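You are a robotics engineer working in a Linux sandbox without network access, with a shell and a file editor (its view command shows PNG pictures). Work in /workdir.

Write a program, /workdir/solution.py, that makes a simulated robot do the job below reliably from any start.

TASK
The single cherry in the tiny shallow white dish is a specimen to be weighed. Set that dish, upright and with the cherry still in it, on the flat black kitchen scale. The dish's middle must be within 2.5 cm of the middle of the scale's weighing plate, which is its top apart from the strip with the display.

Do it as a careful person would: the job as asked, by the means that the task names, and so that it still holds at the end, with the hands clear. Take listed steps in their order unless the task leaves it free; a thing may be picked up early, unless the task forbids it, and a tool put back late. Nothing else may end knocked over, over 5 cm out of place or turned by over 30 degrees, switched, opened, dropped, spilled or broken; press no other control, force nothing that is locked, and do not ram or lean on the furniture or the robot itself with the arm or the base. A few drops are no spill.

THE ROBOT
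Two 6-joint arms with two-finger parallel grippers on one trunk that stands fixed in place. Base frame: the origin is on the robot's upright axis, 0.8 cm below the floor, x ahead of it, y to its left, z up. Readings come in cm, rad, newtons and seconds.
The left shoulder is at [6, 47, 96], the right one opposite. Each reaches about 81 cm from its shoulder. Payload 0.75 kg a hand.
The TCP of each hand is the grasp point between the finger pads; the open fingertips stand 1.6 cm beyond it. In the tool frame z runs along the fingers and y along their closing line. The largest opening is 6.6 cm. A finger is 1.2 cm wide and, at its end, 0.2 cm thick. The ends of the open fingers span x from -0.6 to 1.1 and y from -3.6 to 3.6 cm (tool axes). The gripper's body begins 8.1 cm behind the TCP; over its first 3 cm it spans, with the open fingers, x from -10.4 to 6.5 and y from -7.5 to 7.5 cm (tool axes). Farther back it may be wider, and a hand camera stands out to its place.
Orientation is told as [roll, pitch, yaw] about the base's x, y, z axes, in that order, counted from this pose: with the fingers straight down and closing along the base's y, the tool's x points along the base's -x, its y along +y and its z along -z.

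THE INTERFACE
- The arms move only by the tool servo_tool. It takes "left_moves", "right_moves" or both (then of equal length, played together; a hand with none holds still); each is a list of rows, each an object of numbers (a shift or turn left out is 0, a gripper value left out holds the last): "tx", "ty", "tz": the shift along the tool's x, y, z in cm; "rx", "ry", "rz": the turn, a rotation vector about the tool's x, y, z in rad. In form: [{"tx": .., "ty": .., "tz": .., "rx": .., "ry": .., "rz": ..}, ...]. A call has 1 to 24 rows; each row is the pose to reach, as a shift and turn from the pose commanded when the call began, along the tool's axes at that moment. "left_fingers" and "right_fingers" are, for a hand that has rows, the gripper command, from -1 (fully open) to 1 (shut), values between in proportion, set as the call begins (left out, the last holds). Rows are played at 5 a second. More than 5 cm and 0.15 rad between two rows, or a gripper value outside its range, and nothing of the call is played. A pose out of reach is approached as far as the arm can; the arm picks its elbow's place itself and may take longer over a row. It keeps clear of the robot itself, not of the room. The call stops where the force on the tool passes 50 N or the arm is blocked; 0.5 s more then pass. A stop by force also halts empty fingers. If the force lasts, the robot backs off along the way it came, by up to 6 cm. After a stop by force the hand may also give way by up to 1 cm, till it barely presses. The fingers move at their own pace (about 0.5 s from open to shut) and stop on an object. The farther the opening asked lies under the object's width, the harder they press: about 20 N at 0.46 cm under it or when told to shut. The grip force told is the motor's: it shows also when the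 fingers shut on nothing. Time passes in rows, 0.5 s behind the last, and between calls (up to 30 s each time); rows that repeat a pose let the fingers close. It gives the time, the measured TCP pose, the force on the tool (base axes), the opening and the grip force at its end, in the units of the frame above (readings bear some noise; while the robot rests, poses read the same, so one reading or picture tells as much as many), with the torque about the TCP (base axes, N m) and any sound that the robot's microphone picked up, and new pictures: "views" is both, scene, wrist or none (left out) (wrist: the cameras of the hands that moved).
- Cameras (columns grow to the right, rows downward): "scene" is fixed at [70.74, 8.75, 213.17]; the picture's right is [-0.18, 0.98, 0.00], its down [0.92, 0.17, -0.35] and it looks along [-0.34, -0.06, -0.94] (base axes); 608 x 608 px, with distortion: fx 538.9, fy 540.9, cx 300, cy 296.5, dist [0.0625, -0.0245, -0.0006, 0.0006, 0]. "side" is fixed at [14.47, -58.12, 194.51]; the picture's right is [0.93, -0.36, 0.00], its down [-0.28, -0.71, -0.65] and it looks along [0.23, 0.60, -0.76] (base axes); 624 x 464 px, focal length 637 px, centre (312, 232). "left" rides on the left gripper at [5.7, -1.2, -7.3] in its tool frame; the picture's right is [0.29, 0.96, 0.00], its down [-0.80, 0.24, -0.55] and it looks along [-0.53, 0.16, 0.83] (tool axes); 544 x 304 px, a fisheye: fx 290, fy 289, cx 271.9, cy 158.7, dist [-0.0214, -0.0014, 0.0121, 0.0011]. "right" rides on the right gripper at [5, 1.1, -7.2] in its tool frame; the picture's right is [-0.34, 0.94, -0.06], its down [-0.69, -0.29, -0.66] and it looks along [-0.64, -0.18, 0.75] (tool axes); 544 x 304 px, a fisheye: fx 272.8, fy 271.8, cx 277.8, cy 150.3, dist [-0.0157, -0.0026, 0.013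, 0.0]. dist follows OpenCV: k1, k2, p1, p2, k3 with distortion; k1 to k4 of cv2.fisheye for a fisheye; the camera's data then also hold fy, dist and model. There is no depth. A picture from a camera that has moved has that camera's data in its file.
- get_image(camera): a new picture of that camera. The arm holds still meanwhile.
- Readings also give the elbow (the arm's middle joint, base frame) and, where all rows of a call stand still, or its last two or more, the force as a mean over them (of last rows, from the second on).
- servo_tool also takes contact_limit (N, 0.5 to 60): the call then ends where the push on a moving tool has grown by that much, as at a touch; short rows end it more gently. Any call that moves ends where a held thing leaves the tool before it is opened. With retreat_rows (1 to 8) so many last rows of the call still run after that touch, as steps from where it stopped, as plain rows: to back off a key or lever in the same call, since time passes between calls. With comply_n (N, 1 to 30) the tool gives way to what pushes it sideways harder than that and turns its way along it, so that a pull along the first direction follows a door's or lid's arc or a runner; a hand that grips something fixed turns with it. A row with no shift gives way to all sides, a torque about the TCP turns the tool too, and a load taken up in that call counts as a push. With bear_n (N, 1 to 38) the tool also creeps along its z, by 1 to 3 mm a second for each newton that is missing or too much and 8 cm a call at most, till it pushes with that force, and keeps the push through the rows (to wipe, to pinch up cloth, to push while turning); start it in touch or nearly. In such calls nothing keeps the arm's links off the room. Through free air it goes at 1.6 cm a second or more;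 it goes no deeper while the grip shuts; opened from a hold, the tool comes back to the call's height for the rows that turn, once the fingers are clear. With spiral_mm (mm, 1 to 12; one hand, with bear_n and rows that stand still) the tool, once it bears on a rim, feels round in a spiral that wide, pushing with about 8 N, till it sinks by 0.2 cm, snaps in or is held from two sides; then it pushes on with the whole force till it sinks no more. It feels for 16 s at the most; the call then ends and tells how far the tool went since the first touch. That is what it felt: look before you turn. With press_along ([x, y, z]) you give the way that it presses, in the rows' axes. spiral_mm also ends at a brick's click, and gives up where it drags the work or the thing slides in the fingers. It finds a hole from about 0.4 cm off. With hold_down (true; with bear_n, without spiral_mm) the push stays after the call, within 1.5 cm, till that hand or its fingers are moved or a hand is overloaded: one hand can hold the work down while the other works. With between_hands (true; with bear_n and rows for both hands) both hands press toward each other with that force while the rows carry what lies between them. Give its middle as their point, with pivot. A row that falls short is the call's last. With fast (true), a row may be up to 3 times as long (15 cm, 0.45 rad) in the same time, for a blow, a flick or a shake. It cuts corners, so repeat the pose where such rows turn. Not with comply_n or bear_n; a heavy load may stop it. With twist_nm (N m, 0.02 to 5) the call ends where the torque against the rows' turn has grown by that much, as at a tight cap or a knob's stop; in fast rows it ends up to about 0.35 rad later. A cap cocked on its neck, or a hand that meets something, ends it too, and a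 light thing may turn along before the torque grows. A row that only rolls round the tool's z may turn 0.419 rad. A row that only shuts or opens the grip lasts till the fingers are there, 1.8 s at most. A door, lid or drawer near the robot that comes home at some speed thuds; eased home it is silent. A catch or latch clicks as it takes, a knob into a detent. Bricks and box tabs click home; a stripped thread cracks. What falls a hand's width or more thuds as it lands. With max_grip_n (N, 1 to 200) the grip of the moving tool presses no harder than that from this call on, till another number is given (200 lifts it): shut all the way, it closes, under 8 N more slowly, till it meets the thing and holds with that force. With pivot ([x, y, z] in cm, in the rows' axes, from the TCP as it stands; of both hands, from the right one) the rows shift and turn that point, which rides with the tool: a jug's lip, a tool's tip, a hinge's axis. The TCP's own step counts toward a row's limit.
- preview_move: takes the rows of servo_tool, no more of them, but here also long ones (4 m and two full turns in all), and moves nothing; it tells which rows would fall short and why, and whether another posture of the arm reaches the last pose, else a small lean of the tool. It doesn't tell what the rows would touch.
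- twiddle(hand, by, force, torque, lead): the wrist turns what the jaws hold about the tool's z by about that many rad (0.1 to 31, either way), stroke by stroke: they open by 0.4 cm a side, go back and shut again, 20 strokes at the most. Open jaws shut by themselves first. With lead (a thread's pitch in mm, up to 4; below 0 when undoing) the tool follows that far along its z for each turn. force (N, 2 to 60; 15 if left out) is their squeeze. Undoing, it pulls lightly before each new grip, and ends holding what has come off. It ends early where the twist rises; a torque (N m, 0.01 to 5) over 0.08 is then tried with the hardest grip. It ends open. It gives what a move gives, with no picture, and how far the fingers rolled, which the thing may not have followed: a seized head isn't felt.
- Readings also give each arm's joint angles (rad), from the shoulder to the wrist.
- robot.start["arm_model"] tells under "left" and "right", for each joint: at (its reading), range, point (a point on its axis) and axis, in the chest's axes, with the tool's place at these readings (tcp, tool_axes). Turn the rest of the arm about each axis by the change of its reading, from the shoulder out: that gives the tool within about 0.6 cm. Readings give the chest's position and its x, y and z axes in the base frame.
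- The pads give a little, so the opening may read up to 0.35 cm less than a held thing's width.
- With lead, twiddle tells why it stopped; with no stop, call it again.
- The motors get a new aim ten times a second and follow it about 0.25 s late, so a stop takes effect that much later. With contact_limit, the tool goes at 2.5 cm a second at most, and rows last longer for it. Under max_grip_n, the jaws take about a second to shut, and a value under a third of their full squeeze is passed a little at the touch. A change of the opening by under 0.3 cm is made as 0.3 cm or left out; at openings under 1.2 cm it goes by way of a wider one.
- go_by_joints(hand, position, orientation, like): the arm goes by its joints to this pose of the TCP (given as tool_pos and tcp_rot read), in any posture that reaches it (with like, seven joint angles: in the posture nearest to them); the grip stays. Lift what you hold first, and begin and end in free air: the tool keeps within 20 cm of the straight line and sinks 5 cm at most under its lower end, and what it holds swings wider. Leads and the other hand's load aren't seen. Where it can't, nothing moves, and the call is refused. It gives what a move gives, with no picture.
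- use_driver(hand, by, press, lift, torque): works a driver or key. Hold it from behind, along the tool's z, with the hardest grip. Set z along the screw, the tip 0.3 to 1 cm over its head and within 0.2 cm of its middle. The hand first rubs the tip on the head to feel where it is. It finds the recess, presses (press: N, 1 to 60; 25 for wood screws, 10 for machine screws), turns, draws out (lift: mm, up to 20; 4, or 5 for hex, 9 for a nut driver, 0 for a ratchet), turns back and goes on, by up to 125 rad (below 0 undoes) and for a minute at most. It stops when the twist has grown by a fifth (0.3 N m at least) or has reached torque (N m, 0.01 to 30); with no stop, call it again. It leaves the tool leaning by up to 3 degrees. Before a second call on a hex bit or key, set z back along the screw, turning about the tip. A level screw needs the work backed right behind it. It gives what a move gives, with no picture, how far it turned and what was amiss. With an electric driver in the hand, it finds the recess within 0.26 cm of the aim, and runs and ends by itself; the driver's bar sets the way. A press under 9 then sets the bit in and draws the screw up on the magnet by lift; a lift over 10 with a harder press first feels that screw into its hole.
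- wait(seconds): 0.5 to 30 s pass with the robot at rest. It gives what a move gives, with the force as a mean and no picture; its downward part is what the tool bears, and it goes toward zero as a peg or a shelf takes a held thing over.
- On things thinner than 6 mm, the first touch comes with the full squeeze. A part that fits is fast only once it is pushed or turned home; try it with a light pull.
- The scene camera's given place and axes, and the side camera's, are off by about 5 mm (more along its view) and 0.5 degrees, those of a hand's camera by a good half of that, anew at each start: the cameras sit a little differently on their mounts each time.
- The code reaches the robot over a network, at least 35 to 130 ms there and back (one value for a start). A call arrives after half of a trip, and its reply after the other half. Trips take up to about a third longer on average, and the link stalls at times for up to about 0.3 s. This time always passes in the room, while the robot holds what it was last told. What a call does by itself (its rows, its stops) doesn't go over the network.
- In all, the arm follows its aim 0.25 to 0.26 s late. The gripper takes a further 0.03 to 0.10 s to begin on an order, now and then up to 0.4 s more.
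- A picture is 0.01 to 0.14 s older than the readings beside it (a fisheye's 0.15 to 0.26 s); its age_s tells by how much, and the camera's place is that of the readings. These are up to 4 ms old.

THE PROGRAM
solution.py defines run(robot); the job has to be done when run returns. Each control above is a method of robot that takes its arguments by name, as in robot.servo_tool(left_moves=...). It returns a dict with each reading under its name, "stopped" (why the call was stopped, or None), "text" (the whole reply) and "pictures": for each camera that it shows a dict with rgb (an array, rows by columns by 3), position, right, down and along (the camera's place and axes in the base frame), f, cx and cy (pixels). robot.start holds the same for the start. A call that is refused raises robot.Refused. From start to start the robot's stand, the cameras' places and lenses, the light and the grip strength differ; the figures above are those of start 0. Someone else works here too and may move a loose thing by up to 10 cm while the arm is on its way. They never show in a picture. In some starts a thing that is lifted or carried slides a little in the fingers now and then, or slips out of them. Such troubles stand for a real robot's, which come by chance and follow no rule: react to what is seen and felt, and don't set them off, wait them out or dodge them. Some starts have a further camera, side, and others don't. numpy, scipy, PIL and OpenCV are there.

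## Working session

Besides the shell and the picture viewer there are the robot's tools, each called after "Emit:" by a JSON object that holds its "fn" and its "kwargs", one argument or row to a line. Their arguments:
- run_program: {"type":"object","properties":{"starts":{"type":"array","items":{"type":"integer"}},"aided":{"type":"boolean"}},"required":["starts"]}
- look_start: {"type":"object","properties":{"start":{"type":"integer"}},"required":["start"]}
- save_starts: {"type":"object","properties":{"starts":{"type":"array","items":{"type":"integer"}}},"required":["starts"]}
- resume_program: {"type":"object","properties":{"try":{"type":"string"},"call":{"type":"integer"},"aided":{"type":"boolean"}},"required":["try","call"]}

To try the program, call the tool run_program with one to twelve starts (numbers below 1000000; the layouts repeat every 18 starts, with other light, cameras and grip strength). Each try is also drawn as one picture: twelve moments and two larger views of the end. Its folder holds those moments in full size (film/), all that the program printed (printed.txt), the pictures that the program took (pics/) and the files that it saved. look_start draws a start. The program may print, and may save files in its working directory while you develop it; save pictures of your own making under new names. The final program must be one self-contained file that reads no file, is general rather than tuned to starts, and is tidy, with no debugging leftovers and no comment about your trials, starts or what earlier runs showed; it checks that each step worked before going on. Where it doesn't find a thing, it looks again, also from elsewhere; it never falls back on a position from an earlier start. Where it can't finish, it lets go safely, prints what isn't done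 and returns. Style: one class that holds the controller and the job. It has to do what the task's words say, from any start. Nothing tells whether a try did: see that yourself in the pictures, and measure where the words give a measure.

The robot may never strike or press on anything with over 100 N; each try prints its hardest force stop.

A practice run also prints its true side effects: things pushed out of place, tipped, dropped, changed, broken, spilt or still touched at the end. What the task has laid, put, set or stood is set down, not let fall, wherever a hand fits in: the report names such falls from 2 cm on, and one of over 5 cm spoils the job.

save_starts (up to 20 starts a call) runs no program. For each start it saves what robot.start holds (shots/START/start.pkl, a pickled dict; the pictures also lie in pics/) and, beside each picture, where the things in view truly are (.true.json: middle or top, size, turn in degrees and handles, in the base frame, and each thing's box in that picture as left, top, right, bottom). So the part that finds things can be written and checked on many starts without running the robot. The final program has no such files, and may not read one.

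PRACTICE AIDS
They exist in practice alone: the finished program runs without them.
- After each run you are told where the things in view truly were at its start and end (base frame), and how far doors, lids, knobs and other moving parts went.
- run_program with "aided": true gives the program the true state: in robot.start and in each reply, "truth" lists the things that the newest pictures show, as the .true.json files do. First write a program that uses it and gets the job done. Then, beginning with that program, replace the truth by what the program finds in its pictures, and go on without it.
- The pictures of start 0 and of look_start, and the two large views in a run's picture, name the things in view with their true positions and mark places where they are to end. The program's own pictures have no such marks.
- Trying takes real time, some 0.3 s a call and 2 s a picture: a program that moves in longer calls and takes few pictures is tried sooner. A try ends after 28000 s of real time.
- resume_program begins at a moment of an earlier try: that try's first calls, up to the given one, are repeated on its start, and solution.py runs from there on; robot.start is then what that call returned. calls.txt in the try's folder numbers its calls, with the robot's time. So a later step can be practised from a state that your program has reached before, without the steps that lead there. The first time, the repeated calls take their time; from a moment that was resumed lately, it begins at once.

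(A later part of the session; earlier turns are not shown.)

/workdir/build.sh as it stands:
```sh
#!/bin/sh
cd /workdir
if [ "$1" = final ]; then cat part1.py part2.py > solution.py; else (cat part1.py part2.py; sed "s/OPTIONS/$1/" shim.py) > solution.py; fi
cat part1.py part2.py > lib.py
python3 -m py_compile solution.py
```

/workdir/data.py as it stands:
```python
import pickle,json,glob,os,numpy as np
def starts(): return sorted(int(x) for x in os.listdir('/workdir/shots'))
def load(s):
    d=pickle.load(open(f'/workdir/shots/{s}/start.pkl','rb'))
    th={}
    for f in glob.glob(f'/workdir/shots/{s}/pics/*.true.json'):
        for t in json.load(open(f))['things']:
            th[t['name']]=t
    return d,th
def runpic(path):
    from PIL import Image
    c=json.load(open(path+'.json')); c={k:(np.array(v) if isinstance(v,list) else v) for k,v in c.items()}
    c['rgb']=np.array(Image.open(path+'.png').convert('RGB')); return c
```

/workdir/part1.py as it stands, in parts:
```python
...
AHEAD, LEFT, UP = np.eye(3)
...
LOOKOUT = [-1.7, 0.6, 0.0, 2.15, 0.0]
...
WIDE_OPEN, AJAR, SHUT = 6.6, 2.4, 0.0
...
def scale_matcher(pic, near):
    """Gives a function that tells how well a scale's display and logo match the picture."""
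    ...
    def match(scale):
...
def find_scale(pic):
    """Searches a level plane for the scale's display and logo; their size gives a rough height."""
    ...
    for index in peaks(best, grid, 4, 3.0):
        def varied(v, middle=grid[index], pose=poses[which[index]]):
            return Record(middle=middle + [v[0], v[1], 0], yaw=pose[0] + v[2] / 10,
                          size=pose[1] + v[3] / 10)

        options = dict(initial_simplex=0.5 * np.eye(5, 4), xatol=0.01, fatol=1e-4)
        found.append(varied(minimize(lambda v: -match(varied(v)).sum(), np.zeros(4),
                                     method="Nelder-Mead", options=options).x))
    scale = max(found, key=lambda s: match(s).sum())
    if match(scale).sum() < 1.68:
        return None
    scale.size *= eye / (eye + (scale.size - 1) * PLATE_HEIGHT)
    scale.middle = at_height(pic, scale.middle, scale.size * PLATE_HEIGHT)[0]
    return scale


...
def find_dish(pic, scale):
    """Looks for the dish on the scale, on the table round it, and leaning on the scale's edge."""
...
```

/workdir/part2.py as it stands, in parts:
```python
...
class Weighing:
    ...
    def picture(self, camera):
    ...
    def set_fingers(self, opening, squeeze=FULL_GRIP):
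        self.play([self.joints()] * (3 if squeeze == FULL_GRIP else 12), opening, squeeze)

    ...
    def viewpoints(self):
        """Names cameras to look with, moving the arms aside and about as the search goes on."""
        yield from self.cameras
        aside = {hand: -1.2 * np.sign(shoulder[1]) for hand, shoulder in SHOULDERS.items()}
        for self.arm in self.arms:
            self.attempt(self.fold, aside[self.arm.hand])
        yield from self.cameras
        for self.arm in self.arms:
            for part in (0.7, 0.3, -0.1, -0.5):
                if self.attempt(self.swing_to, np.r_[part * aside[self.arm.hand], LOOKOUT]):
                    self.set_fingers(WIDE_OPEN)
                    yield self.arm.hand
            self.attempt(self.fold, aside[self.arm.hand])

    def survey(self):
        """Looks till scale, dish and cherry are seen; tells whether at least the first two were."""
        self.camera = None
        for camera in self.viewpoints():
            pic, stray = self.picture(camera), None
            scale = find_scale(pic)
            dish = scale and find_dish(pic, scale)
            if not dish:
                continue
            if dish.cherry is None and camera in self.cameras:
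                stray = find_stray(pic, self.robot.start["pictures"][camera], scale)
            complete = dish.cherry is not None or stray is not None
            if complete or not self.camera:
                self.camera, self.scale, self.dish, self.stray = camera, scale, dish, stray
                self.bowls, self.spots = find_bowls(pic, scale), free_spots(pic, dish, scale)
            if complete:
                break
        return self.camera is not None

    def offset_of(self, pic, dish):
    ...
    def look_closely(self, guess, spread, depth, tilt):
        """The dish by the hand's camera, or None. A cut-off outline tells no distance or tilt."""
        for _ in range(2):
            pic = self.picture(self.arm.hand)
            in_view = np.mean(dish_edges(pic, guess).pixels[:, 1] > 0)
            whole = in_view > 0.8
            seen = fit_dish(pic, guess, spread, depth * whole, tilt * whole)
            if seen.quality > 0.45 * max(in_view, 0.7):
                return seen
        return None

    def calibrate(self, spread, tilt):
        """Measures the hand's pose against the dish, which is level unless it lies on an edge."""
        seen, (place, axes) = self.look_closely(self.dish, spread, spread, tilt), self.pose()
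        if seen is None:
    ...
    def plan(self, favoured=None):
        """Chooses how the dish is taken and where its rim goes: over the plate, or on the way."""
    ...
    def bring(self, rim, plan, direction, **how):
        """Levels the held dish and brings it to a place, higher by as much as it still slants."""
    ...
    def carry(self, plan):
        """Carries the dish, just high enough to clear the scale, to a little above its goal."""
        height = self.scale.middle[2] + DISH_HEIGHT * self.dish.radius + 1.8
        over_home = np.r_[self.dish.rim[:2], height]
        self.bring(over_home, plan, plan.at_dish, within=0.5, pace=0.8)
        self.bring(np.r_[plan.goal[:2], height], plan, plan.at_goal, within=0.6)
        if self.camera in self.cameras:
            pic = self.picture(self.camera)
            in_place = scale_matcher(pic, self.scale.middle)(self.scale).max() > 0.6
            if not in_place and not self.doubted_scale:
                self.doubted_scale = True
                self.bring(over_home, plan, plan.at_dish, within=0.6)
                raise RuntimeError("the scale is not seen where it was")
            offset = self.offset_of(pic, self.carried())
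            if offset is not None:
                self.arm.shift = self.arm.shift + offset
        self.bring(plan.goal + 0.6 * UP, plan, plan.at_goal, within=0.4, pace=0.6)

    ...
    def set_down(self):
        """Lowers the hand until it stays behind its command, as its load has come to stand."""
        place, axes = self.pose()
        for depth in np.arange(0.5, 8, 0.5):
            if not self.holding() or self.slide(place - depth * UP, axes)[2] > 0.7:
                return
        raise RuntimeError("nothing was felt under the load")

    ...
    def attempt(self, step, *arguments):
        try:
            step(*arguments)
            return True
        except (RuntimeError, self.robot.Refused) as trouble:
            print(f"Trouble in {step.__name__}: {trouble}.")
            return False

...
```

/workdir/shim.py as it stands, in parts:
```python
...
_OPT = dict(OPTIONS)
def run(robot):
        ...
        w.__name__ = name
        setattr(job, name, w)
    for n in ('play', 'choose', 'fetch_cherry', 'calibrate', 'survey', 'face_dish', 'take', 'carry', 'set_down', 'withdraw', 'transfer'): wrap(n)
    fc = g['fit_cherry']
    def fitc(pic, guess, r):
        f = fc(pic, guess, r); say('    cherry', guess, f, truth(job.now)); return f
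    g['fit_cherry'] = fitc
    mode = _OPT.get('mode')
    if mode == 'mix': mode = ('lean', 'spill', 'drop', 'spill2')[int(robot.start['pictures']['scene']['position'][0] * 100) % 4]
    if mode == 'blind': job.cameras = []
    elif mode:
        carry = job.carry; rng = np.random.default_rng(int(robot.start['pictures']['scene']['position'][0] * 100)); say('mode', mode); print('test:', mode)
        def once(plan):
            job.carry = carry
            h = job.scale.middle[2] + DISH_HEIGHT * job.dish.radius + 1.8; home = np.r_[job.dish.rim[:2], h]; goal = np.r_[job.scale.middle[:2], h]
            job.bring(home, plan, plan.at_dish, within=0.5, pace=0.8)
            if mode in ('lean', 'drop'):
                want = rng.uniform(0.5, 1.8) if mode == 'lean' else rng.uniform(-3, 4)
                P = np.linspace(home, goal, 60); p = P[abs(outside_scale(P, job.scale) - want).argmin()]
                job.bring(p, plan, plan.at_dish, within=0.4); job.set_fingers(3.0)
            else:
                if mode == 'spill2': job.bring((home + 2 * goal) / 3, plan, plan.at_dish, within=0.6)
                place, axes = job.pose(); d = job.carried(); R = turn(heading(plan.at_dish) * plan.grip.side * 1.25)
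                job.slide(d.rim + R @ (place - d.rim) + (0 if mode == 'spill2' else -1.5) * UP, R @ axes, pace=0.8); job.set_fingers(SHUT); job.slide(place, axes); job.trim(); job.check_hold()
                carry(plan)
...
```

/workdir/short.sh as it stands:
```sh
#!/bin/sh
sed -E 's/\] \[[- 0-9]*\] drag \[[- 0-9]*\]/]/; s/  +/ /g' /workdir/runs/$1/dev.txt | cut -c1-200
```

Emit:
{"fn": "run_program", "kwargs": {
  "starts": [30,31,37,38,39,40,42,46],
  "aided": true
}}

```text
start 30: the program ran to its end; ended at 236 s after 57 calls; force stops 0; side effects: none; picture: runs/010_start30/film.png
truly, at the start (base frame, cm): salt dish middle [52.0, 0.5, 105.8], turned 77.0 degrees; kitchen scale pan top [51.8, 17.5, 106.5], turned -135.0 degrees; kitchen scale tare button middle [40.1, 21.1, 106.6], slid to -0.0 (shut 0.0, open 0.2); postcard middle [55.3, 33.2, 104.6], turned -45.0 degrees; postcard middle [62.1, 38.6, 110.5], turned -45.0 degrees; postcard middle [63.0, 39.5, 110.5], turned -45.0 degrees; postcard middle [63.9, 40.4, 110.5], turned -45.0 degrees; postcard rack middle [63.0, 39.5, 108.6], turned -135.0 degrees; kitchen scale middle [50.5, 18.8, 105.5], turned -135.0 degrees; seed booklet cover middle [70.3, 44.0, 111.2], turned to 0.0 degrees (shut 0.0, open 175.0); seed booklet middle [70.7, 43.6, 111.2], turned -135.0 degrees; receipt book cover middle [72.3, 42.0, 111.8], turned to -0.0 degrees (shut 0.0, open 175.0); receipt book middle [72.7, 41.7, 111.9], turned -135.0 degrees; stamp book cover middle [74.1, 40.1, 112.5], turned to 0.0 degrees (shut 0.0, open 175.0)
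truly, at the end (base frame, cm): salt dish middle [51.9, 7.4, 107.7], turned 82.0 degrees; kitchen scale pan top [51.8, 17.5, 106.5], turned -135.0 degrees; kitchen scale tare button middle [40.1, 21.1, 106.6], slid to -0.0 (shut 0.0, open 0.2); kitchen scale middle [50.5, 18.8, 105.5], turned -135.0 degrees; postcard middle [55.3, 33.2, 104.6], turned -45.0 degrees; cherry middle [53.1, 8.0, 108.0], turned -99.0 degrees
truly, parts that move: kitchen scale tare button slides from 0 (shut) to 2 (open) mm: -0 at the start, -0 to -0 on the way, -0 at the end; seed booklet cover turns from 0 (shut) to 175 (open) degrees: 0 at the start, 0 to 0 on the way, 0 at the end; receipt book cover turns from 0 (shut) to 175 (open) degrees: -0 at the start, -0 to -0 on the way, -0 at the end; stamp book cover turns from 0 (shut) to 175 (open) degrees: 0 at the start, 0 to 0 on the way, 0 at the end
test: drop
Not done: the scale and the dish are not to be seen.

start 31: the program ran to its end; ended at 210 s after 88 calls; force stops 0; side effects: none; picture: runs/010_start31/film.png
truly, at the start (base frame, cm): salt dish middle [62.3, -7.0, 108.2], turned 79.0 degrees; kitchen scale pan top [61.5, 10.5, 108.9], turned -133.0 degrees; kitchen scale tare button middle [49.3, 13.8, 109.1], slid to -0.0 (shut 0.0, open 0.2); postcard middle [64.5, 26.9, 107.0], turned -43.0 degrees; postcard middle [71.4, 32.7, 113.1], turned -43.0 degrees; postcard middle [72.2, 33.6, 113.1], turned -43.0 degrees; postcard rack middle [72.3, 33.6, 111.1], turned -133.0 degrees; postcard middle [73.1, 34.6, 113.1], turned -43.0 degrees
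truly, at the end (base frame, cm): salt dish middle [61.5, 11.0, 110.2], turned 56.0 degrees; kitchen scale pan top [61.5, 10.5, 108.9], turned -133.0 degrees; kitchen scale tare button middle [49.3, 13.8, 109.1], slid to -0.0 (shut 0.0, open 0.2); postcard middle [64.5, 26.9, 107.0], turned -43.0 degrees; kitchen scale middle [60.1, 11.8, 108.0], turned -133.0 degrees
truly, parts that move: kitchen scale tare button slides from 0 (shut) to 2 (open) mm: -0 at the start, -0 to -0 on the way, -0 at the end; sideboard cutlery drawer slides from 0 (shut) to 323 (open) mm: 0 at the start, 0 to 0 on the way, 0 at the end; seed booklet cover turns from 0 (shut) to 175 (open) degrees: 0 at the start, 0 to 0 on the way, 0 at the end; receipt book cover turns from 0 (shut) to 175 (open) degrees: -0 at the start, -0 to -0 on the way, -0 at the end
test: drop
Done: the dish is 0.4 cm from the middle of the plate, with its cherry.

start 37: the program ran to its end; ended at 95 s after 47 calls; force stops 0; side effects: none; picture: runs/010_start37/film.png
truly, at the start (base frame, cm): salt dish middle [53.3, 63.2, 103.1], turned 125.0 degrees; kitchen scale pan top [40.6, 74.2, 103.8], turned -87.0 degrees; kitchen scale tare button middle [30.3, 67.9, 103.9], slid to -0.0 (shut 0.0, open 0.2)
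truly, at the end (base frame, cm): salt dish middle [39.8, 75.5, 105.0], turned 144.0 degrees; kitchen scale pan top [40.6, 74.2, 103.8], turned -87.0 degrees; kitchen scale tare button middle [30.3, 67.9, 103.9], slid to -0.0 (shut 0.0, open 0.2); kitchen scale middle [38.8, 74.1, 102.9], turned -87.0 degrees; cherry middle [40.7, 75.2, 105.3], turned -79.0 degrees; postcard middle [31.3, 87.0, 102.0], turned 3.0 degrees; postcard middle [31.8, 95.6, 107.8], turned 3.0 degrees; postcard middle [31.8, 96.8, 107.8], turned 3.0 degrees; strawberry middle [59.5, 76.9, 104.4], turned 135.0 degrees; postcard middle [31.7, 98.0, 107.8], turned 3.0 degrees; strawberry middle [61.3, 75.0, 103.9], turned -14.0 degrees; postcard rack middle [31.8, 96.8, 105.9], turned -87.0 degrees; strawberry middle [63.4, 73.7, 104.7], turned 73.0 degrees; strawberry middle [60.7, 79.0, 103.8], turned 4.0 degrees
truly, parts that move: kitchen scale tare button slides from 0 (shut) to 2 (open) mm: -0 at the start, -0 to -0 on the way, -0 at the end
test: drop
Done: the dish is 1.4 cm from the middle of the plate, with its cherry.

start 38: the program ran to its end; ended at 78 s after 36 calls; force stops 0; side effects: none; picture: runs/010_start38/film.png
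truly, at the start (base frame, cm): salt dish middle [53.3, 2.5, 103.5], turned 78.0 degrees; kitchen scale pan top [52.8, 19.3, 104.1], turned -134.0 degrees; kitchen scale tare button middle [41.2, 22.6, 104.3], slid to -0.0 (shut 0.0, open 0.2); postcard middle [55.9, 34.9, 102.3], turned -44.0 degrees; postcard middle [62.6, 40.4, 108.1], turned -44.0 degrees; postcard middle [63.4, 41.2, 108.1], turned -44.0 degrees; postcard middle [64.3, 42.1, 108.1], turned -44.0 degrees; postcard rack middle [63.5, 41.3, 106.3], turned -134.0 degrees; kitchen scale middle [51.5, 20.6, 103.2], turned -134.0 degrees; memo pencil middle [65.9, 57.9, 128.4], turned -162.0 degrees; seed booklet cover middle [70.5, 45.8, 108.8], turned to 0.0 degrees (shut 0.0, open 175.0); seed booklet middle [71.0, 45.5, 108.8], turned -134.0 degrees; receipt book cover middle [72.5, 43.9, 109.4], turned to -0.0 degrees (shut 0.0, open 175.0); receipt book middle [72.9, 43.6, 109.5], turned -134.0 degrees
truly, at the end (base frame, cm): salt dish middle [53.1, 19.6, 105.3], turned 99.0 degrees; kitchen scale pan top [52.8, 19.3, 104.1], turned -134.0 degrees; kitchen scale tare button middle [41.2, 22.6, 104.3], slid to -0.0 (shut 0.0, open 0.2); cherry middle [52.0, 20.5, 105.6], turned 24.0 degrees; kitchen scale middle [51.5, 20.6, 103.2], turned -134.0 degrees; postcard middle [55.9, 34.9, 102.3], turned -44.0 degrees; postcard middle [62.6, 40.4, 108.1], turned -44.0 degrees; postcard middle [63.4, 41.2, 108.1], turned -44.0 degrees
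truly, parts that move: kitchen scale tare button slides from 0 (shut) to 2 (open) mm: -0 at the start, -0 to -0 on the way, -0 at the end; seed booklet cover turns from 0 (shut) to 175 (open) degrees: 0 at the start, 0 to 0 on the way, 0 at the end; receipt book cover turns from 0 (shut) to 175 (open) degrees: -0 at the start, -0 to -0 on the way, -0 at the end; sideboard cutlery drawer slides from 0 (shut) to 310 (open) mm: 0 at the start, 0 to 0 on the way, 0 at the end
test: spill2
Done: the dish is 0.3 cm from the middle of the plate, with its cherry.

start 39: the program ran to its end; ended at 99 s after 52 calls; force stops 0; side effects: none; picture: runs/010_start39/film.png
truly, at the start (base frame, cm): salt dish middle [55.7, 42.7, 103.7], turned 121.0 degrees; kitchen scale pan top [44.0, 54.6, 104.4], turned -91.0 degrees; kitchen scale tare button middle [33.2, 49.2, 104.5], slid to -0.0 (shut 0.0, open 0.2); kitchen scale middle [42.1, 54.6, 103.4], turned -91.0 degrees; cherry middle [55.7, 42.7, 104.0], turned -91.0 degrees; postcard middle [35.7, 68.1, 102.5], turned -1.0 degrees
truly, at the end (base frame, cm): salt dish middle [43.6, 53.9, 105.5], turned 98.0 degrees; kitchen scale pan top [44.0, 54.6, 104.4], turned -91.0 degrees; kitchen scale tare button middle [33.2, 49.2, 104.5], slid to -0.0 (shut 0.0, open 0.2); cherry middle [42.3, 53.6, 105.8], turned -130.0 degrees; kitchen scale middle [42.1, 54.7, 103.4], turned -91.0 degrees; postcard middle [35.7, 68.1, 102.5], turned -1.0 degrees; postcard middle [36.9, 76.6, 108.3], turned -1.0 degrees; postcard middle [36.9, 77.8, 108.3], turned -1.0 degrees; postcard middle [36.9, 79.1, 108.3], turned -1.0 degrees; postcard rack middle [36.9, 77.9, 106.5], turned -91.0 degrees
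truly, parts that move: kitchen scale tare button slides from 0 (shut) to 2 (open) mm: -0 at the start, -0 to -0 on the way, -0 at the end; sideboard cutlery drawer slides from 0 (shut) to 308 (open) mm: 0 at the start, 0 to 0 on the way, 0 at the end
test: lean
Done: the dish is 1.0 cm from the middle of the plate, with its cherry.

start 40: the program ran to its end; ended at 102 s after 49 calls; force stops 0; side effects: none; picture: runs/010_start40/film.png
truly, at the start (base frame, cm): salt dish middle [55.9, 4.5, 104.2], turned 79.0 degrees; kitchen scale pan top [55.2, 21.1, 104.9], turned -133.0 degrees; kitchen scale tare button middle [43.6, 24.3, 105.0], slid to -0.0 (shut 0.0, open 0.2); postcard middle [58.2, 36.7, 103.1], turned -43.0 degrees; postcard middle [64.7, 42.2, 108.8], turned -43.0 degrees; kitchen scale middle [53.9, 22.4, 104.0], turned -133.0 degrees; postcard middle [65.6, 43.1, 108.8], turned -43.0 degrees; postcard middle [66.4, 44.0, 108.8], turned -43.0 degrees; postcard rack middle [65.6, 43.1, 107.0], turned -133.0 degrees; seed booklet cover middle [72.6, 47.7, 109.5], turned to 0.0 degrees (shut 0.0, open 175.0); seed booklet middle [73.0, 47.4, 109.5], turned -133.0 degrees; receipt book cover middle [74.6, 45.8, 110.1], turned to -0.0 degrees (shut 0.0, open 175.0)
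truly, at the end (base frame, cm): salt dish middle [55.7, 21.2, 106.1], turned 99.0 degrees; kitchen scale pan top [55.2, 21.1, 104.9], turned -133.0 degrees; kitchen scale tare button middle [43.6, 24.3, 105.0], slid to -0.0 (shut 0.0, open 0.2); kitchen scale middle [53.9, 22.4, 104.0], turned -133.0 degrees; cherry middle [56.5, 20.3, 106.3], turned -98.0 degrees; postcard middle [58.2, 36.7, 103.1], turned -43.0 degrees; postcard middle [64.7, 42.2, 108.8], turned -43.0 degrees
truly, parts that move: kitchen scale tare button slides from 0 (shut) to 2 (open) mm: -0 at the start, -0 to -0 on the way, -0 at the end; seed booklet cover turns from 0 (shut) to 175 (open) degrees: 0 at the start, 0 to 0 on the way, 0 at the end; receipt book cover turns from 0 (shut) to 175 (open) degrees: -0 at the start, -0 to -0 on the way, -0 at the end
test: lean
Done: the dish is 0.5 cm from the middle of the plate, with its cherry.

start 42: the program ran to its end; ended at 143 s after 64 calls; force stops 0; side effects: none; picture: runs/010_start42/film.png
truly, at the start (base frame, cm): salt dish middle [62.7, -4.6, 96.9], turned 78.0 degrees; kitchen scale pan top [62.2, 11.0, 97.6], turned -134.0 degrees; kitchen scale tare button middle [51.3, 14.1, 97.7], slid to -0.0 (shut 0.0, open 0.2); kitchen scale middle [60.9, 12.2, 96.7], turned -134.0 degrees; cherry middle [62.7, -4.6, 97.3], turned -134.0 degrees
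truly, at the end (base frame, cm): salt dish middle [62.3, 11.3, 98.7], turned 112.0 degrees; kitchen scale pan top [62.2, 11.0, 97.6], turned -134.0 degrees; kitchen scale tare button middle [51.3, 14.1, 97.7], slid to -0.0 (shut 0.0, open 0.2)
truly, parts that move: kitchen scale tare button slides from 0 (shut) to 2 (open) mm: -0 at the start, -0 to -0 on the way, -0 at the end; sideboard cutlery drawer slides from 0 (shut) to 289 (open) mm: 0 at the start, 0 to 0 on the way, 0 at the end
test: spill
Done: the dish is 0.2 cm from the middle of the plate, with its cherry.

start 46: the program ran to its end; ended at 133 s after 67 calls; force stops 0; side effects: none; picture: runs/010_start46/film.png
truly, at the start (base frame, cm): salt dish middle [54.3, 0.6, 107.8], turned 76.0 degrees; kitchen scale pan top [54.6, 17.9, 108.5], turned -136.0 degrees; kitchen scale tare button middle [42.7, 21.9, 108.6], slid to -0.0 (shut 0.0, open 0.2); postcard middle [58.5, 33.9, 106.6], turned -46.0 degrees; postcard middle [65.6, 39.2, 112.6], turned -46.0 degrees; kitchen scale middle [53.2, 19.3, 107.5], turned -136.0 degrees; postcard middle [66.5, 40.1, 112.6], turned -46.0 degrees; postcard rack middle [66.5, 40.1, 110.7], turned -136.0 degrees; postcard middle [67.4, 41.0, 112.6], turned -46.0 degrees; seed booklet cover middle [74.1, 44.5, 113.3], turned to 0.0 degrees (shut 0.0, open 175.0); seed booklet middle [74.5, 44.2, 113.3], turned -136.0 degrees
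truly, at the end (base frame, cm): salt dish middle [54.7, 18.0, 109.7], turned 119.0 degrees; kitchen scale pan top [54.6, 17.9, 108.5], turned -136.0 degrees; kitchen scale tare button middle [42.7, 21.9, 108.6], slid to -0.0 (shut 0.0, open 0.2); cherry middle [53.5, 19.0, 110.1], turned -108.0 degrees; kitchen scale middle [53.2, 19.3, 107.5], turned -136.0 degrees; postcard middle [58.5, 33.9, 106.6], turned -46.0 degrees
truly, parts that move: kitchen scale tare button slides from 0 (shut) to 2 (open) mm: -0 at the start, -0 to -0 on the way, -0 at the end; seed booklet cover turns from 0 (shut) to 175 (open) degrees: 0 at the start, 0 to 0 on the way, 0 at the end
test: spill2
Trouble in transfer: the hand did not get where it should.
Done: the dish is 0.1 cm from the middle of the plate, with its cherry.
```

```bash
cd /workdir && for s in 30 31 37 38 39 40 42 46; do echo "== $s"; grep -E "plate|^fetch|cherry \[.*\] \[|^!!|None" runs/010_start$s/dev.txt | sed -E 's/  +/ /g; s/plate \[[^]]*\]//' | tail -n +2| cut -c1-200; done; ./short.sh 010_start37 | tail -16; ls runs/010_start30/pics | grep png | tr '\n' ' '; python3 - <<'E'
from PIL import Image; import glob
ps=sorted(glob.glob('/workdir/runs/010_start30/pics/*.png'))
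sc=[p for p in ps if 'scene' in p][-1]; si=[p for p in ps if 'side' in p][-1]
S=Image.new('RGB',(1632,1216))
for i,p in enumerate(ps[-8:]): S.paste(Image.open(p),(544*(i//4),304*(i%4)))
S.paste(Image.open(sc).crop((230,260,450,480)).resize((544,544),Image.LANCZOS),(1088,0)); S.paste(Image.open(si).crop((170,110,390,330)).resize((544,544),Image.LANCZOS),(1088,600)); S.save('/workdir/pics/sheet.png')
E
```

```text
== 30
 None  dish [ 51.58 -0.57 107.26] r3.40 [0. 0. 1.] q0.99 [ 0.02 -0. 0. ] None 
== 31
 scene  dish [ 58.3 -3.05 109.84] r3.48 [-0. -0. 1.] q0.98 [1.41 0.73 0. ] None 
 scene  dish [ 58.29 -3.05 109.84] r3.48 [-0. -0. 1.] q0.98 [1.43 0.74 0. ] None 
 scene  dish [ 46.39 7.27 109.83] r3.48 [-0. 0. 1.] q0.98 [0.21 0.11 0. ] None 
 scene  dish [ 62.4 11.61 111.82] r3.47 [-0. -0. 1.] q0.98 [-0.1 -1.12 0. ] None 
== 37
 scene  dish [ 52.81 64.55 105.25] r3.33 [-0. -0. 1.] q0.97 [-0.03 0.43 0. ] None 
 scene  dish [ 39.48 76.62 107.18] r3.31 [ 0. -0. 1.] q0.98 [ 0.91 -0.3 0. ] None 
== 38
 scene  dish [ 53.2 18.74 106.66] r3.34 [-0. 0. 1.] q0.98 [-1.01 0.89 0. ] None 
== 39
 scene  dish [ 56.22 43.15 104.76] r3.35 [0. 0. 1.] q0.98 [1.33 0.19 0. ] None 
 scene  dish [ 44.27 54.3 106.66] r3.35 [ 0. -0. 1.] q0.97 [-1.16 -0.27 0. ] None 
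== 40
 scene  dish [ 55.44 6.17 105.02] r3.32 [-0. 0. 1.] q0.99 [-0.52 -1.32 0. ] None 
 scene  dish [ 55.49 21.79 106.91] r3.31 [ 0. -0. 1.] q0.98 [ 0.81 -0.93 0. ] None 
== 42
 scene  dish [52.09 2.56 97.89] r3.13 [ 0. -0. 1.] q0.98 [ 0.94 -0.68 0. ] None 
 side  dish [ 62.31 11.12 100.08] r3.11 [-0. -0. 1.] q0.94 [ 0.92 -0.15 0. ] None 
== 46
!! transfer RuntimeError('the hand did not get where it should')
 scene  dish [ 53.33 2.59 108.86] r3.46 [0. 0. 1.] q0.98 [0.37 1.62 0. ] None 
 scene  dish [ 54.51 18.42 110.83] r3.45 [-0. 0. 1.] q0.98 [-1.27 1.03 0. ] None 
 fit hand 1.8 q0.48 [ 0.04 0.12 -0.02] [ 2.81 -2.28] 
 fit fixed 3.5 q0.00 [0. 0. 0.] [ 2.81 -2.28] 
 t81.8 l 3 [ 41.91 72.27 105.75] err [-0.22 -0.08 0.1 ] F17 o 0.32 dish [40.0, 75.0, 105.8] 1 cherry [40.8, 74.8, 106.2] 
 fit hand 1.8 q0.49 [-0. 0.01 0.01] [0.41 0.13] cherry [40.8, 74.7, 106.2] 
set_down
 t83.8 l 2 [ 41.9 72.29 105.24] err [-0.01 0.02 -0.01] F9 o 0.32 dish [40.0, 75.0, 105.3] 1 cherry [40.8, 74.8, 105.6] 
 t85.0 l 2 [ 41.86 72.35 104.96] err [-0.05 0.08 0.21] F8 o 0.32 dish [40.0, 75.1, 105.0] 1 cherry [40.8, 74.8, 105.4] 
 t86.1 l 2 [ 41.98 72.47 104.93] err [0.07 0.2 0.68] F19 o 0.32 dish [40.1, 75.2, 105.0] 1 cherry [40.9, 74.9, 105.4] 
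 t87.3 l 2 [ 42.08 72.54 104.93] err [0.17 0.27 1.18] F24 o 0.32 dish [40.2, 75.2, 105.1] 2 cherry [41.0, 75.0, 105.4] 
withdraw
 t88.6 l 3 [ 42.1 72.46 104.78] err [ 0.02 -0.08 -0.15] F5 o 1.53 dish [39.9, 75.5, 105.0] 0 cherry [40.8, 75.2, 105.3] 
 t91.0 l 7 [ 41.94 71.24 108.39] err [ 0.06 -0.03 -0.2 ] F10 o 1.53 dish [39.8, 75.5, 105.0] 0 cherry [40.7, 75.2, 105.3] 
 t92.9 l 6 [ 40.05 67.88 117.58] err [ 0.02 -0.04 -0.04] F11 o 1.53 
 t95.1 l 7 [ 26.01 56.68 120.57] err [ 0.21 0.14 -0.24] F15 o 1.53 
survey
 scene plate [ 40.23 75.48 104.81] dish [ 39.48 76.62 107.18] r3.31 [ 0. -0. 1.] q0.98 [ 0.91 -0.3 0. ] None 
000_left.png 000_right.png 000_scene.png 000_side.png 001_scene.png 008_scene.png 009_left.png 011_left.png 014_left.png 016_left.png 018_left.png 021_left.png 023_left.png 030_scene.png 031_side.png 036_scene.png 037_side.png 042_left.png 046_left.png 050_left.png 054_left.png 061_right.png 065_right.png 069_right.png 073_right.png 
```

View /workdir/pics/sheet.png

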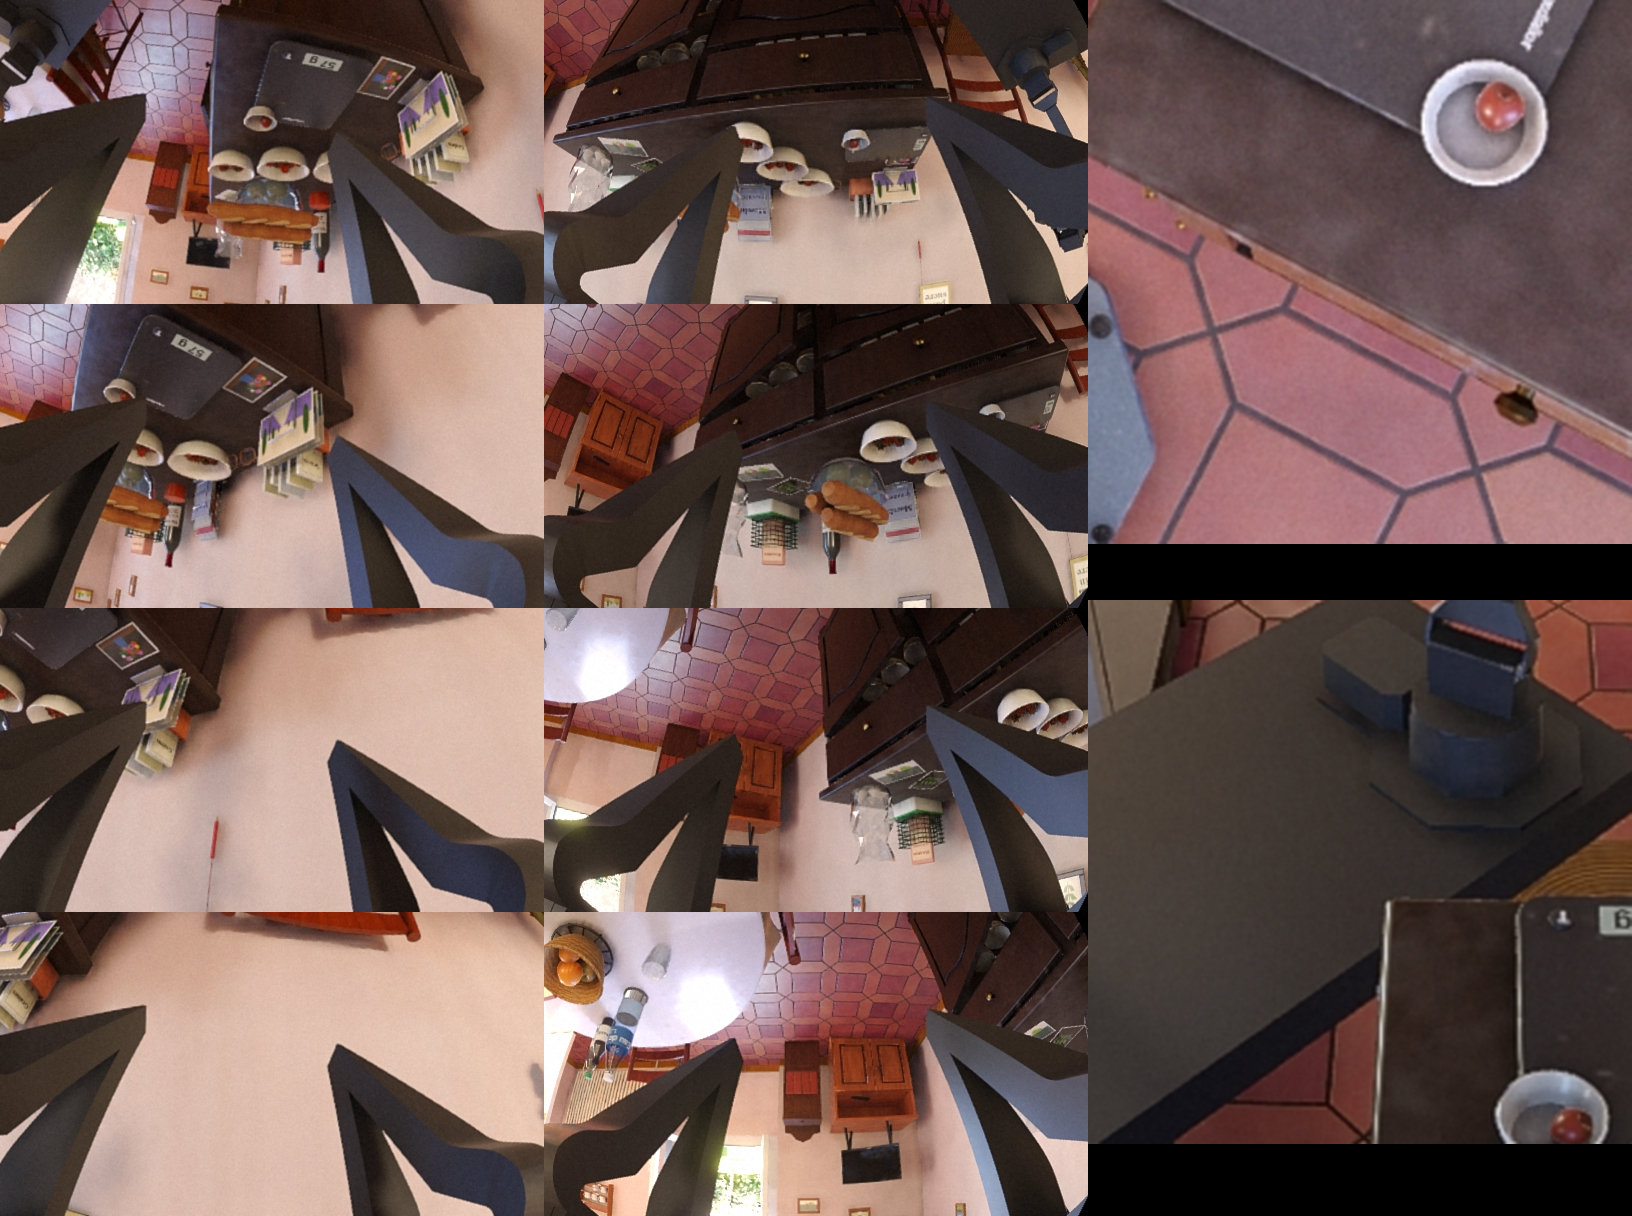

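```bash
cd /workdir && export OMP_NUM_THREADS=1 OPENBLAS_NUM_THREADS=1 && cat > t6.py <<'E'
import sys,inspect,lib
from data import *; from lib import *
np.set_printoptions(precision=2,suppress=True,linewidth=200)
src=inspect.getsource(lib.find_scale)
exec(src.replace("    scale = max(found","    print('  ',[(s.middle[:2],round(np.degrees(s.yaw)),round(float(s.size),2),match(s)) for s in found])\n    scale = max(found"))
for f in sys.argv[1:]:
    pic=runpic(f[:-4]); print(f); sc=find_scale(pic)
    if sc:
        d=find_dish(pic,sc); print('  ',sc.middle,'%.3f'%sc.size,d and (d.rim,d.axis,round(d.radius,2),round(d.quality,2),d.cherry))
E
python3 t6.py runs/010_start30/pics/{001_scene,030_scene,031_side,042_left,046_left,061_right}.png $(ls runs/010_start42/pics/*scene.png | tail -1) | sed 's/array//g; s/np.float64//g'
```

```text
runs/010_start30/pics/001_scene.png
   [(([51.62, 16.96]), 226, 1.05, ([0.95, 0.95])), (([18.94, 30.6 ]), 231, 0.81, ([0.52, 0.45])), (([ 7.95, 62.07]), 257, 0.52, ([0. , 0.6])), (([21.48, 47.18]), 5, 0.87, ([0.31, 0.54]))]
   [ 51.32  16.6  106.74] 1.023 (([ 51.58,  -0.57, 107.26]), ([ 0., -0.,  1.]), (3.4), (0.99), ([ 0.02, -0.  ,  0.  ]))
runs/010_start30/pics/030_scene.png
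   [(([60.36, -4.11]), 218, 1.09, ([0.7 , 0.59])), (([51.74, 17.08]), 227, 1.05, ([0.94, 0.59])), (([47.9 , 15.38]), 206, 0.93, ([0.67, 0.61])), (([28.95, 40.99]), 236, 0.84, ([0.55, 0.47]))]
runs/010_start30/pics/031_side.png
   [(([50.9, 19.1]), 228, 1.05, ([0.91, 0.69])), (([47.75, 14.7 ]), 204, 1.2, ([0.7 , 0.53])), (([30.19, 25.42]), 245, 0.76, ([0.55, 0.35])), (([34.13, 18.2 ]), 139, 0.89, ([0.58, 0.68]))]
runs/010_start30/pics/042_left.png
   [(([63.29, 24.18]), 46, 1.02, ([0.59, 0.64])), (([72.49, 21.35]), 298, 1.04, ([0.57, 0.54])), (([72.53, 24.91]), 356, 0.85, ([0.43, 0.5 ])), (([70.73, 25.11]), 1, 0.85, ([0.47, 0.46]))]
runs/010_start30/pics/046_left.png
   [(([38.75, -7.51]), 115, 1.58, ([0.67, 0.19])), (([66.93, 22.12]), 55, 1.39, ([0.7 , 0.49])), (([53.76, 13.88]), 226, 1.12, ([0.92, 0.71])), (([65.93,  3.7 ]), 56, 1.05, ([0.64, 0.7 ]))]
runs/010_start30/pics/061_right.png
   [(([62.98, -5.4 ]), 204, 1.54, ([0.72, 0.48])), (([38.38,  9.68]), 95, 1.46, ([0.7 , 0.52])), (([68.29, 26.16]), 61, 1.22, ([0.5 , 0.51])), (([57.95, 22.73]), 236, 1.19, ([0.7 , 0.21]))]
runs/010_start42/pics/078_scene.png
   [(([ 41.84, -76.02]), 133, 1.25, ([0.33, 0.45])), (([73.19,  8.89]), 267, 0.96, ([0.62, 0.64])), (([  6.96, -57.11]), 272, 1.16, ([0.  , 0.43])), (([ 28.81, -13.9 ]), 0, 0.73, ([0.65, 0.38]))]
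```

```bash
cd /workdir && python3 - <<'E'
import glob,re,numpy as np
air=[];touch=[]
for f in sorted(glob.glob('runs/0*/dev.txt')):
    L=open(f).read().split('\n'); z=None; seq=[]; on=False
    for i,l in enumerate(L):
        m=re.search(r' dish \[([-\d.]+), ([-\d.]+), ([-\d.]+)\] (\d+)',l)
        if m: z=float(m[3])-2.6*np.radians(int(m[4]))
        if l=='set_down': on=True; seq=[]
        elif l=='withdraw': on=False
        elif l=='survey' and seq:
            for e,zz in seq: (air if zz-z>0.15 else touch).append(e)
            seq=[]
        elif on and 'err' in l: seq.append((float(re.search(r'err \[([^]]*)\]',l)[1].split()[2]),z))
print(np.sort(air)); print(np.sort(touch))
E
python3 - <<'E'
p=open('/workdir/part2.py').read()
def rep(a,b):
    global p
    assert p.count(a)==1,(p.count(a),a)
    p=p.replace(a,b)
rep('''        self.camera = None
        for camera in self.viewpoints():
            pic, stray = self.picture(camera), None
            scale = find_scale(pic)
''','''        seen = False
        for camera in self.viewpoints():
            pic, stray = self.picture(camera), None
            scale = find_scale(pic)
            if not scale and camera == self.camera and self.scale_in_place(pic) > 0.85:
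                scale = self.scale
''')
rep('''            if complete or not self.camera:
''','''            if complete or not seen:
                seen = True
''')
rep('''        return self.camera is not None
''','''        return seen

    def scale_in_place(self, pic):
        """How well the picture shows the display or the logo where the scale was last seen."""
        return scale_matcher(pic, self.scale.middle)(self.scale).max()
''')
rep('''            in_place = scale_matcher(pic, self.scale.middle)(self.scale).max() > 0.6
            if not in_place and not self.doubted_scale:
''','''            if self.scale_in_place(pic) < 0.6 and not self.doubted_scale:
''')
rep('''                if self.attempt(self.swing_to, np.r_[part * aside[self.arm.hand], LOOKOUT]):
                    self.set_fingers(WIDE_OPEN)
''','''                joints = np.r_[part * aside[self.arm.hand], LOOKOUT]
                if self.attempt(self.swing_to, joints, WIDE_OPEN):
''')
open('/workdir/part2.py','w').write(p)
s=open('/workdir/shim.py').read()
s=s.replace("plan.grip.side * 1.25)","plan.grip.side * -1.5)").replace("(0 if mode == 'spill2' else -1.5) * UP","(0.3 if mode == 'spill2' else -1.2) * UP")
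s=s.replace("('lean', 'spill', 'drop', 'spill2')[int(robot.start['pictures']['scene']['position'][0] * 100) % 4]","_OPT['modes'][int(robot.start['pictures']['scene']['position'][0] * 100) % len(_OPT['modes'])]")
s=s.replace("rng.uniform(0.5, 1.8) if","rng.uniform(0.3, 2.2) if").replace("job.bring(p, plan, plan.at_dish, within=0.4); job.set_fingers(3.0)","""job.bring(p, plan, plan.at_dish, within=0.4)
                if mode == 'drop': job.set_fingers(3.0)""")
open('/workdir/shim.py','w').write(s)
E
cd /workdir; ./build.sh "mode='mix',modes=('lean','spill','blind','spill2')"; python3 -c "
from data import *
for s in range(18,54): print(s,('lean','spill','blind','spill2')[int(load(s)[0]['pictures']['scene']['position'][0]*100)%4],end='; ')"
```

```text
[-0.1  -0.1  -0.08 -0.04 -0.04 -0.04 -0.01 -0.01  0.01  0.01  0.04  0.04
  0.07  0.07  0.07  0.08  0.09  0.09  0.1   0.11  0.15  0.21  0.21  0.23
  0.26  0.33  0.36  0.37]
[-0.3  -0.06 -0.03 -0.01 -0.    0.05  0.07  0.07  0.08  0.12  0.12  0.13
  0.14  0.14  0.17  0.18  0.18  0.19  0.2   0.21  0.23  0.25  0.26  0.27
  0.27  0.27  0.29  0.31  0.31  0.32  0.32  0.33  0.33  0.33  0.35  0.35
  0.37  0.39  0.41  0.41  0.46  0.48  0.49  0.49  0.49  0.49  0.5   0.53
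  0.54  0.55  0.57  0.57  0.57  0.59  0.62  0.65  0.66  0.66  0.68  0.69
  0.69  0.7   0.71  0.75  0.75  0.75  0.76  0.78  0.79  0.79  0.8   0.82
  0.82  0.83  0.83  0.85  0.88  0.9   0.9   0.95  0.96  0.98  0.98  1.01
  1.01  1.01  1.01  1.01  1.03  1.05  1.06  1.06  1.06  1.07  1.12  1.15
  1.16  1.17  1.17  1.18  1.19  1.19]
18 blind; 19 lean; 20 lean; 21 blind; 22 lean; 23 blind; 24 spill2; 25 lean; 26 blind; 27 spill; 28 lean; 29 lean; 30 blind; 31 blind; 32 lean; 33 spill; 34 spill2; 35 spill; 36 lean; 37 blind; 38 spill2; 39 lean; 40 lean; 41 spill2; 42 spill; 43 blind; 44 lean; 45 spill2; 46 spill2; 47 spill2; 48 lean; 49 spill; 50 blind; 51 spill2; 52 blind; 53 lean; 
```

```bash
cd /workdir && sed -i 's/axes)\[2\] > 0.7:/axes)[2] > 0.55:/' part2.py && ./build.sh "mode='mix',modes=('lean','spill','blind','spill2')" && grep -n "0.55:" part2.py
```

```text
171:        if seen.quality < 0.55:
374:            if not self.holding() or self.slide(place - depth * UP, axes)[2] > 0.55:
```

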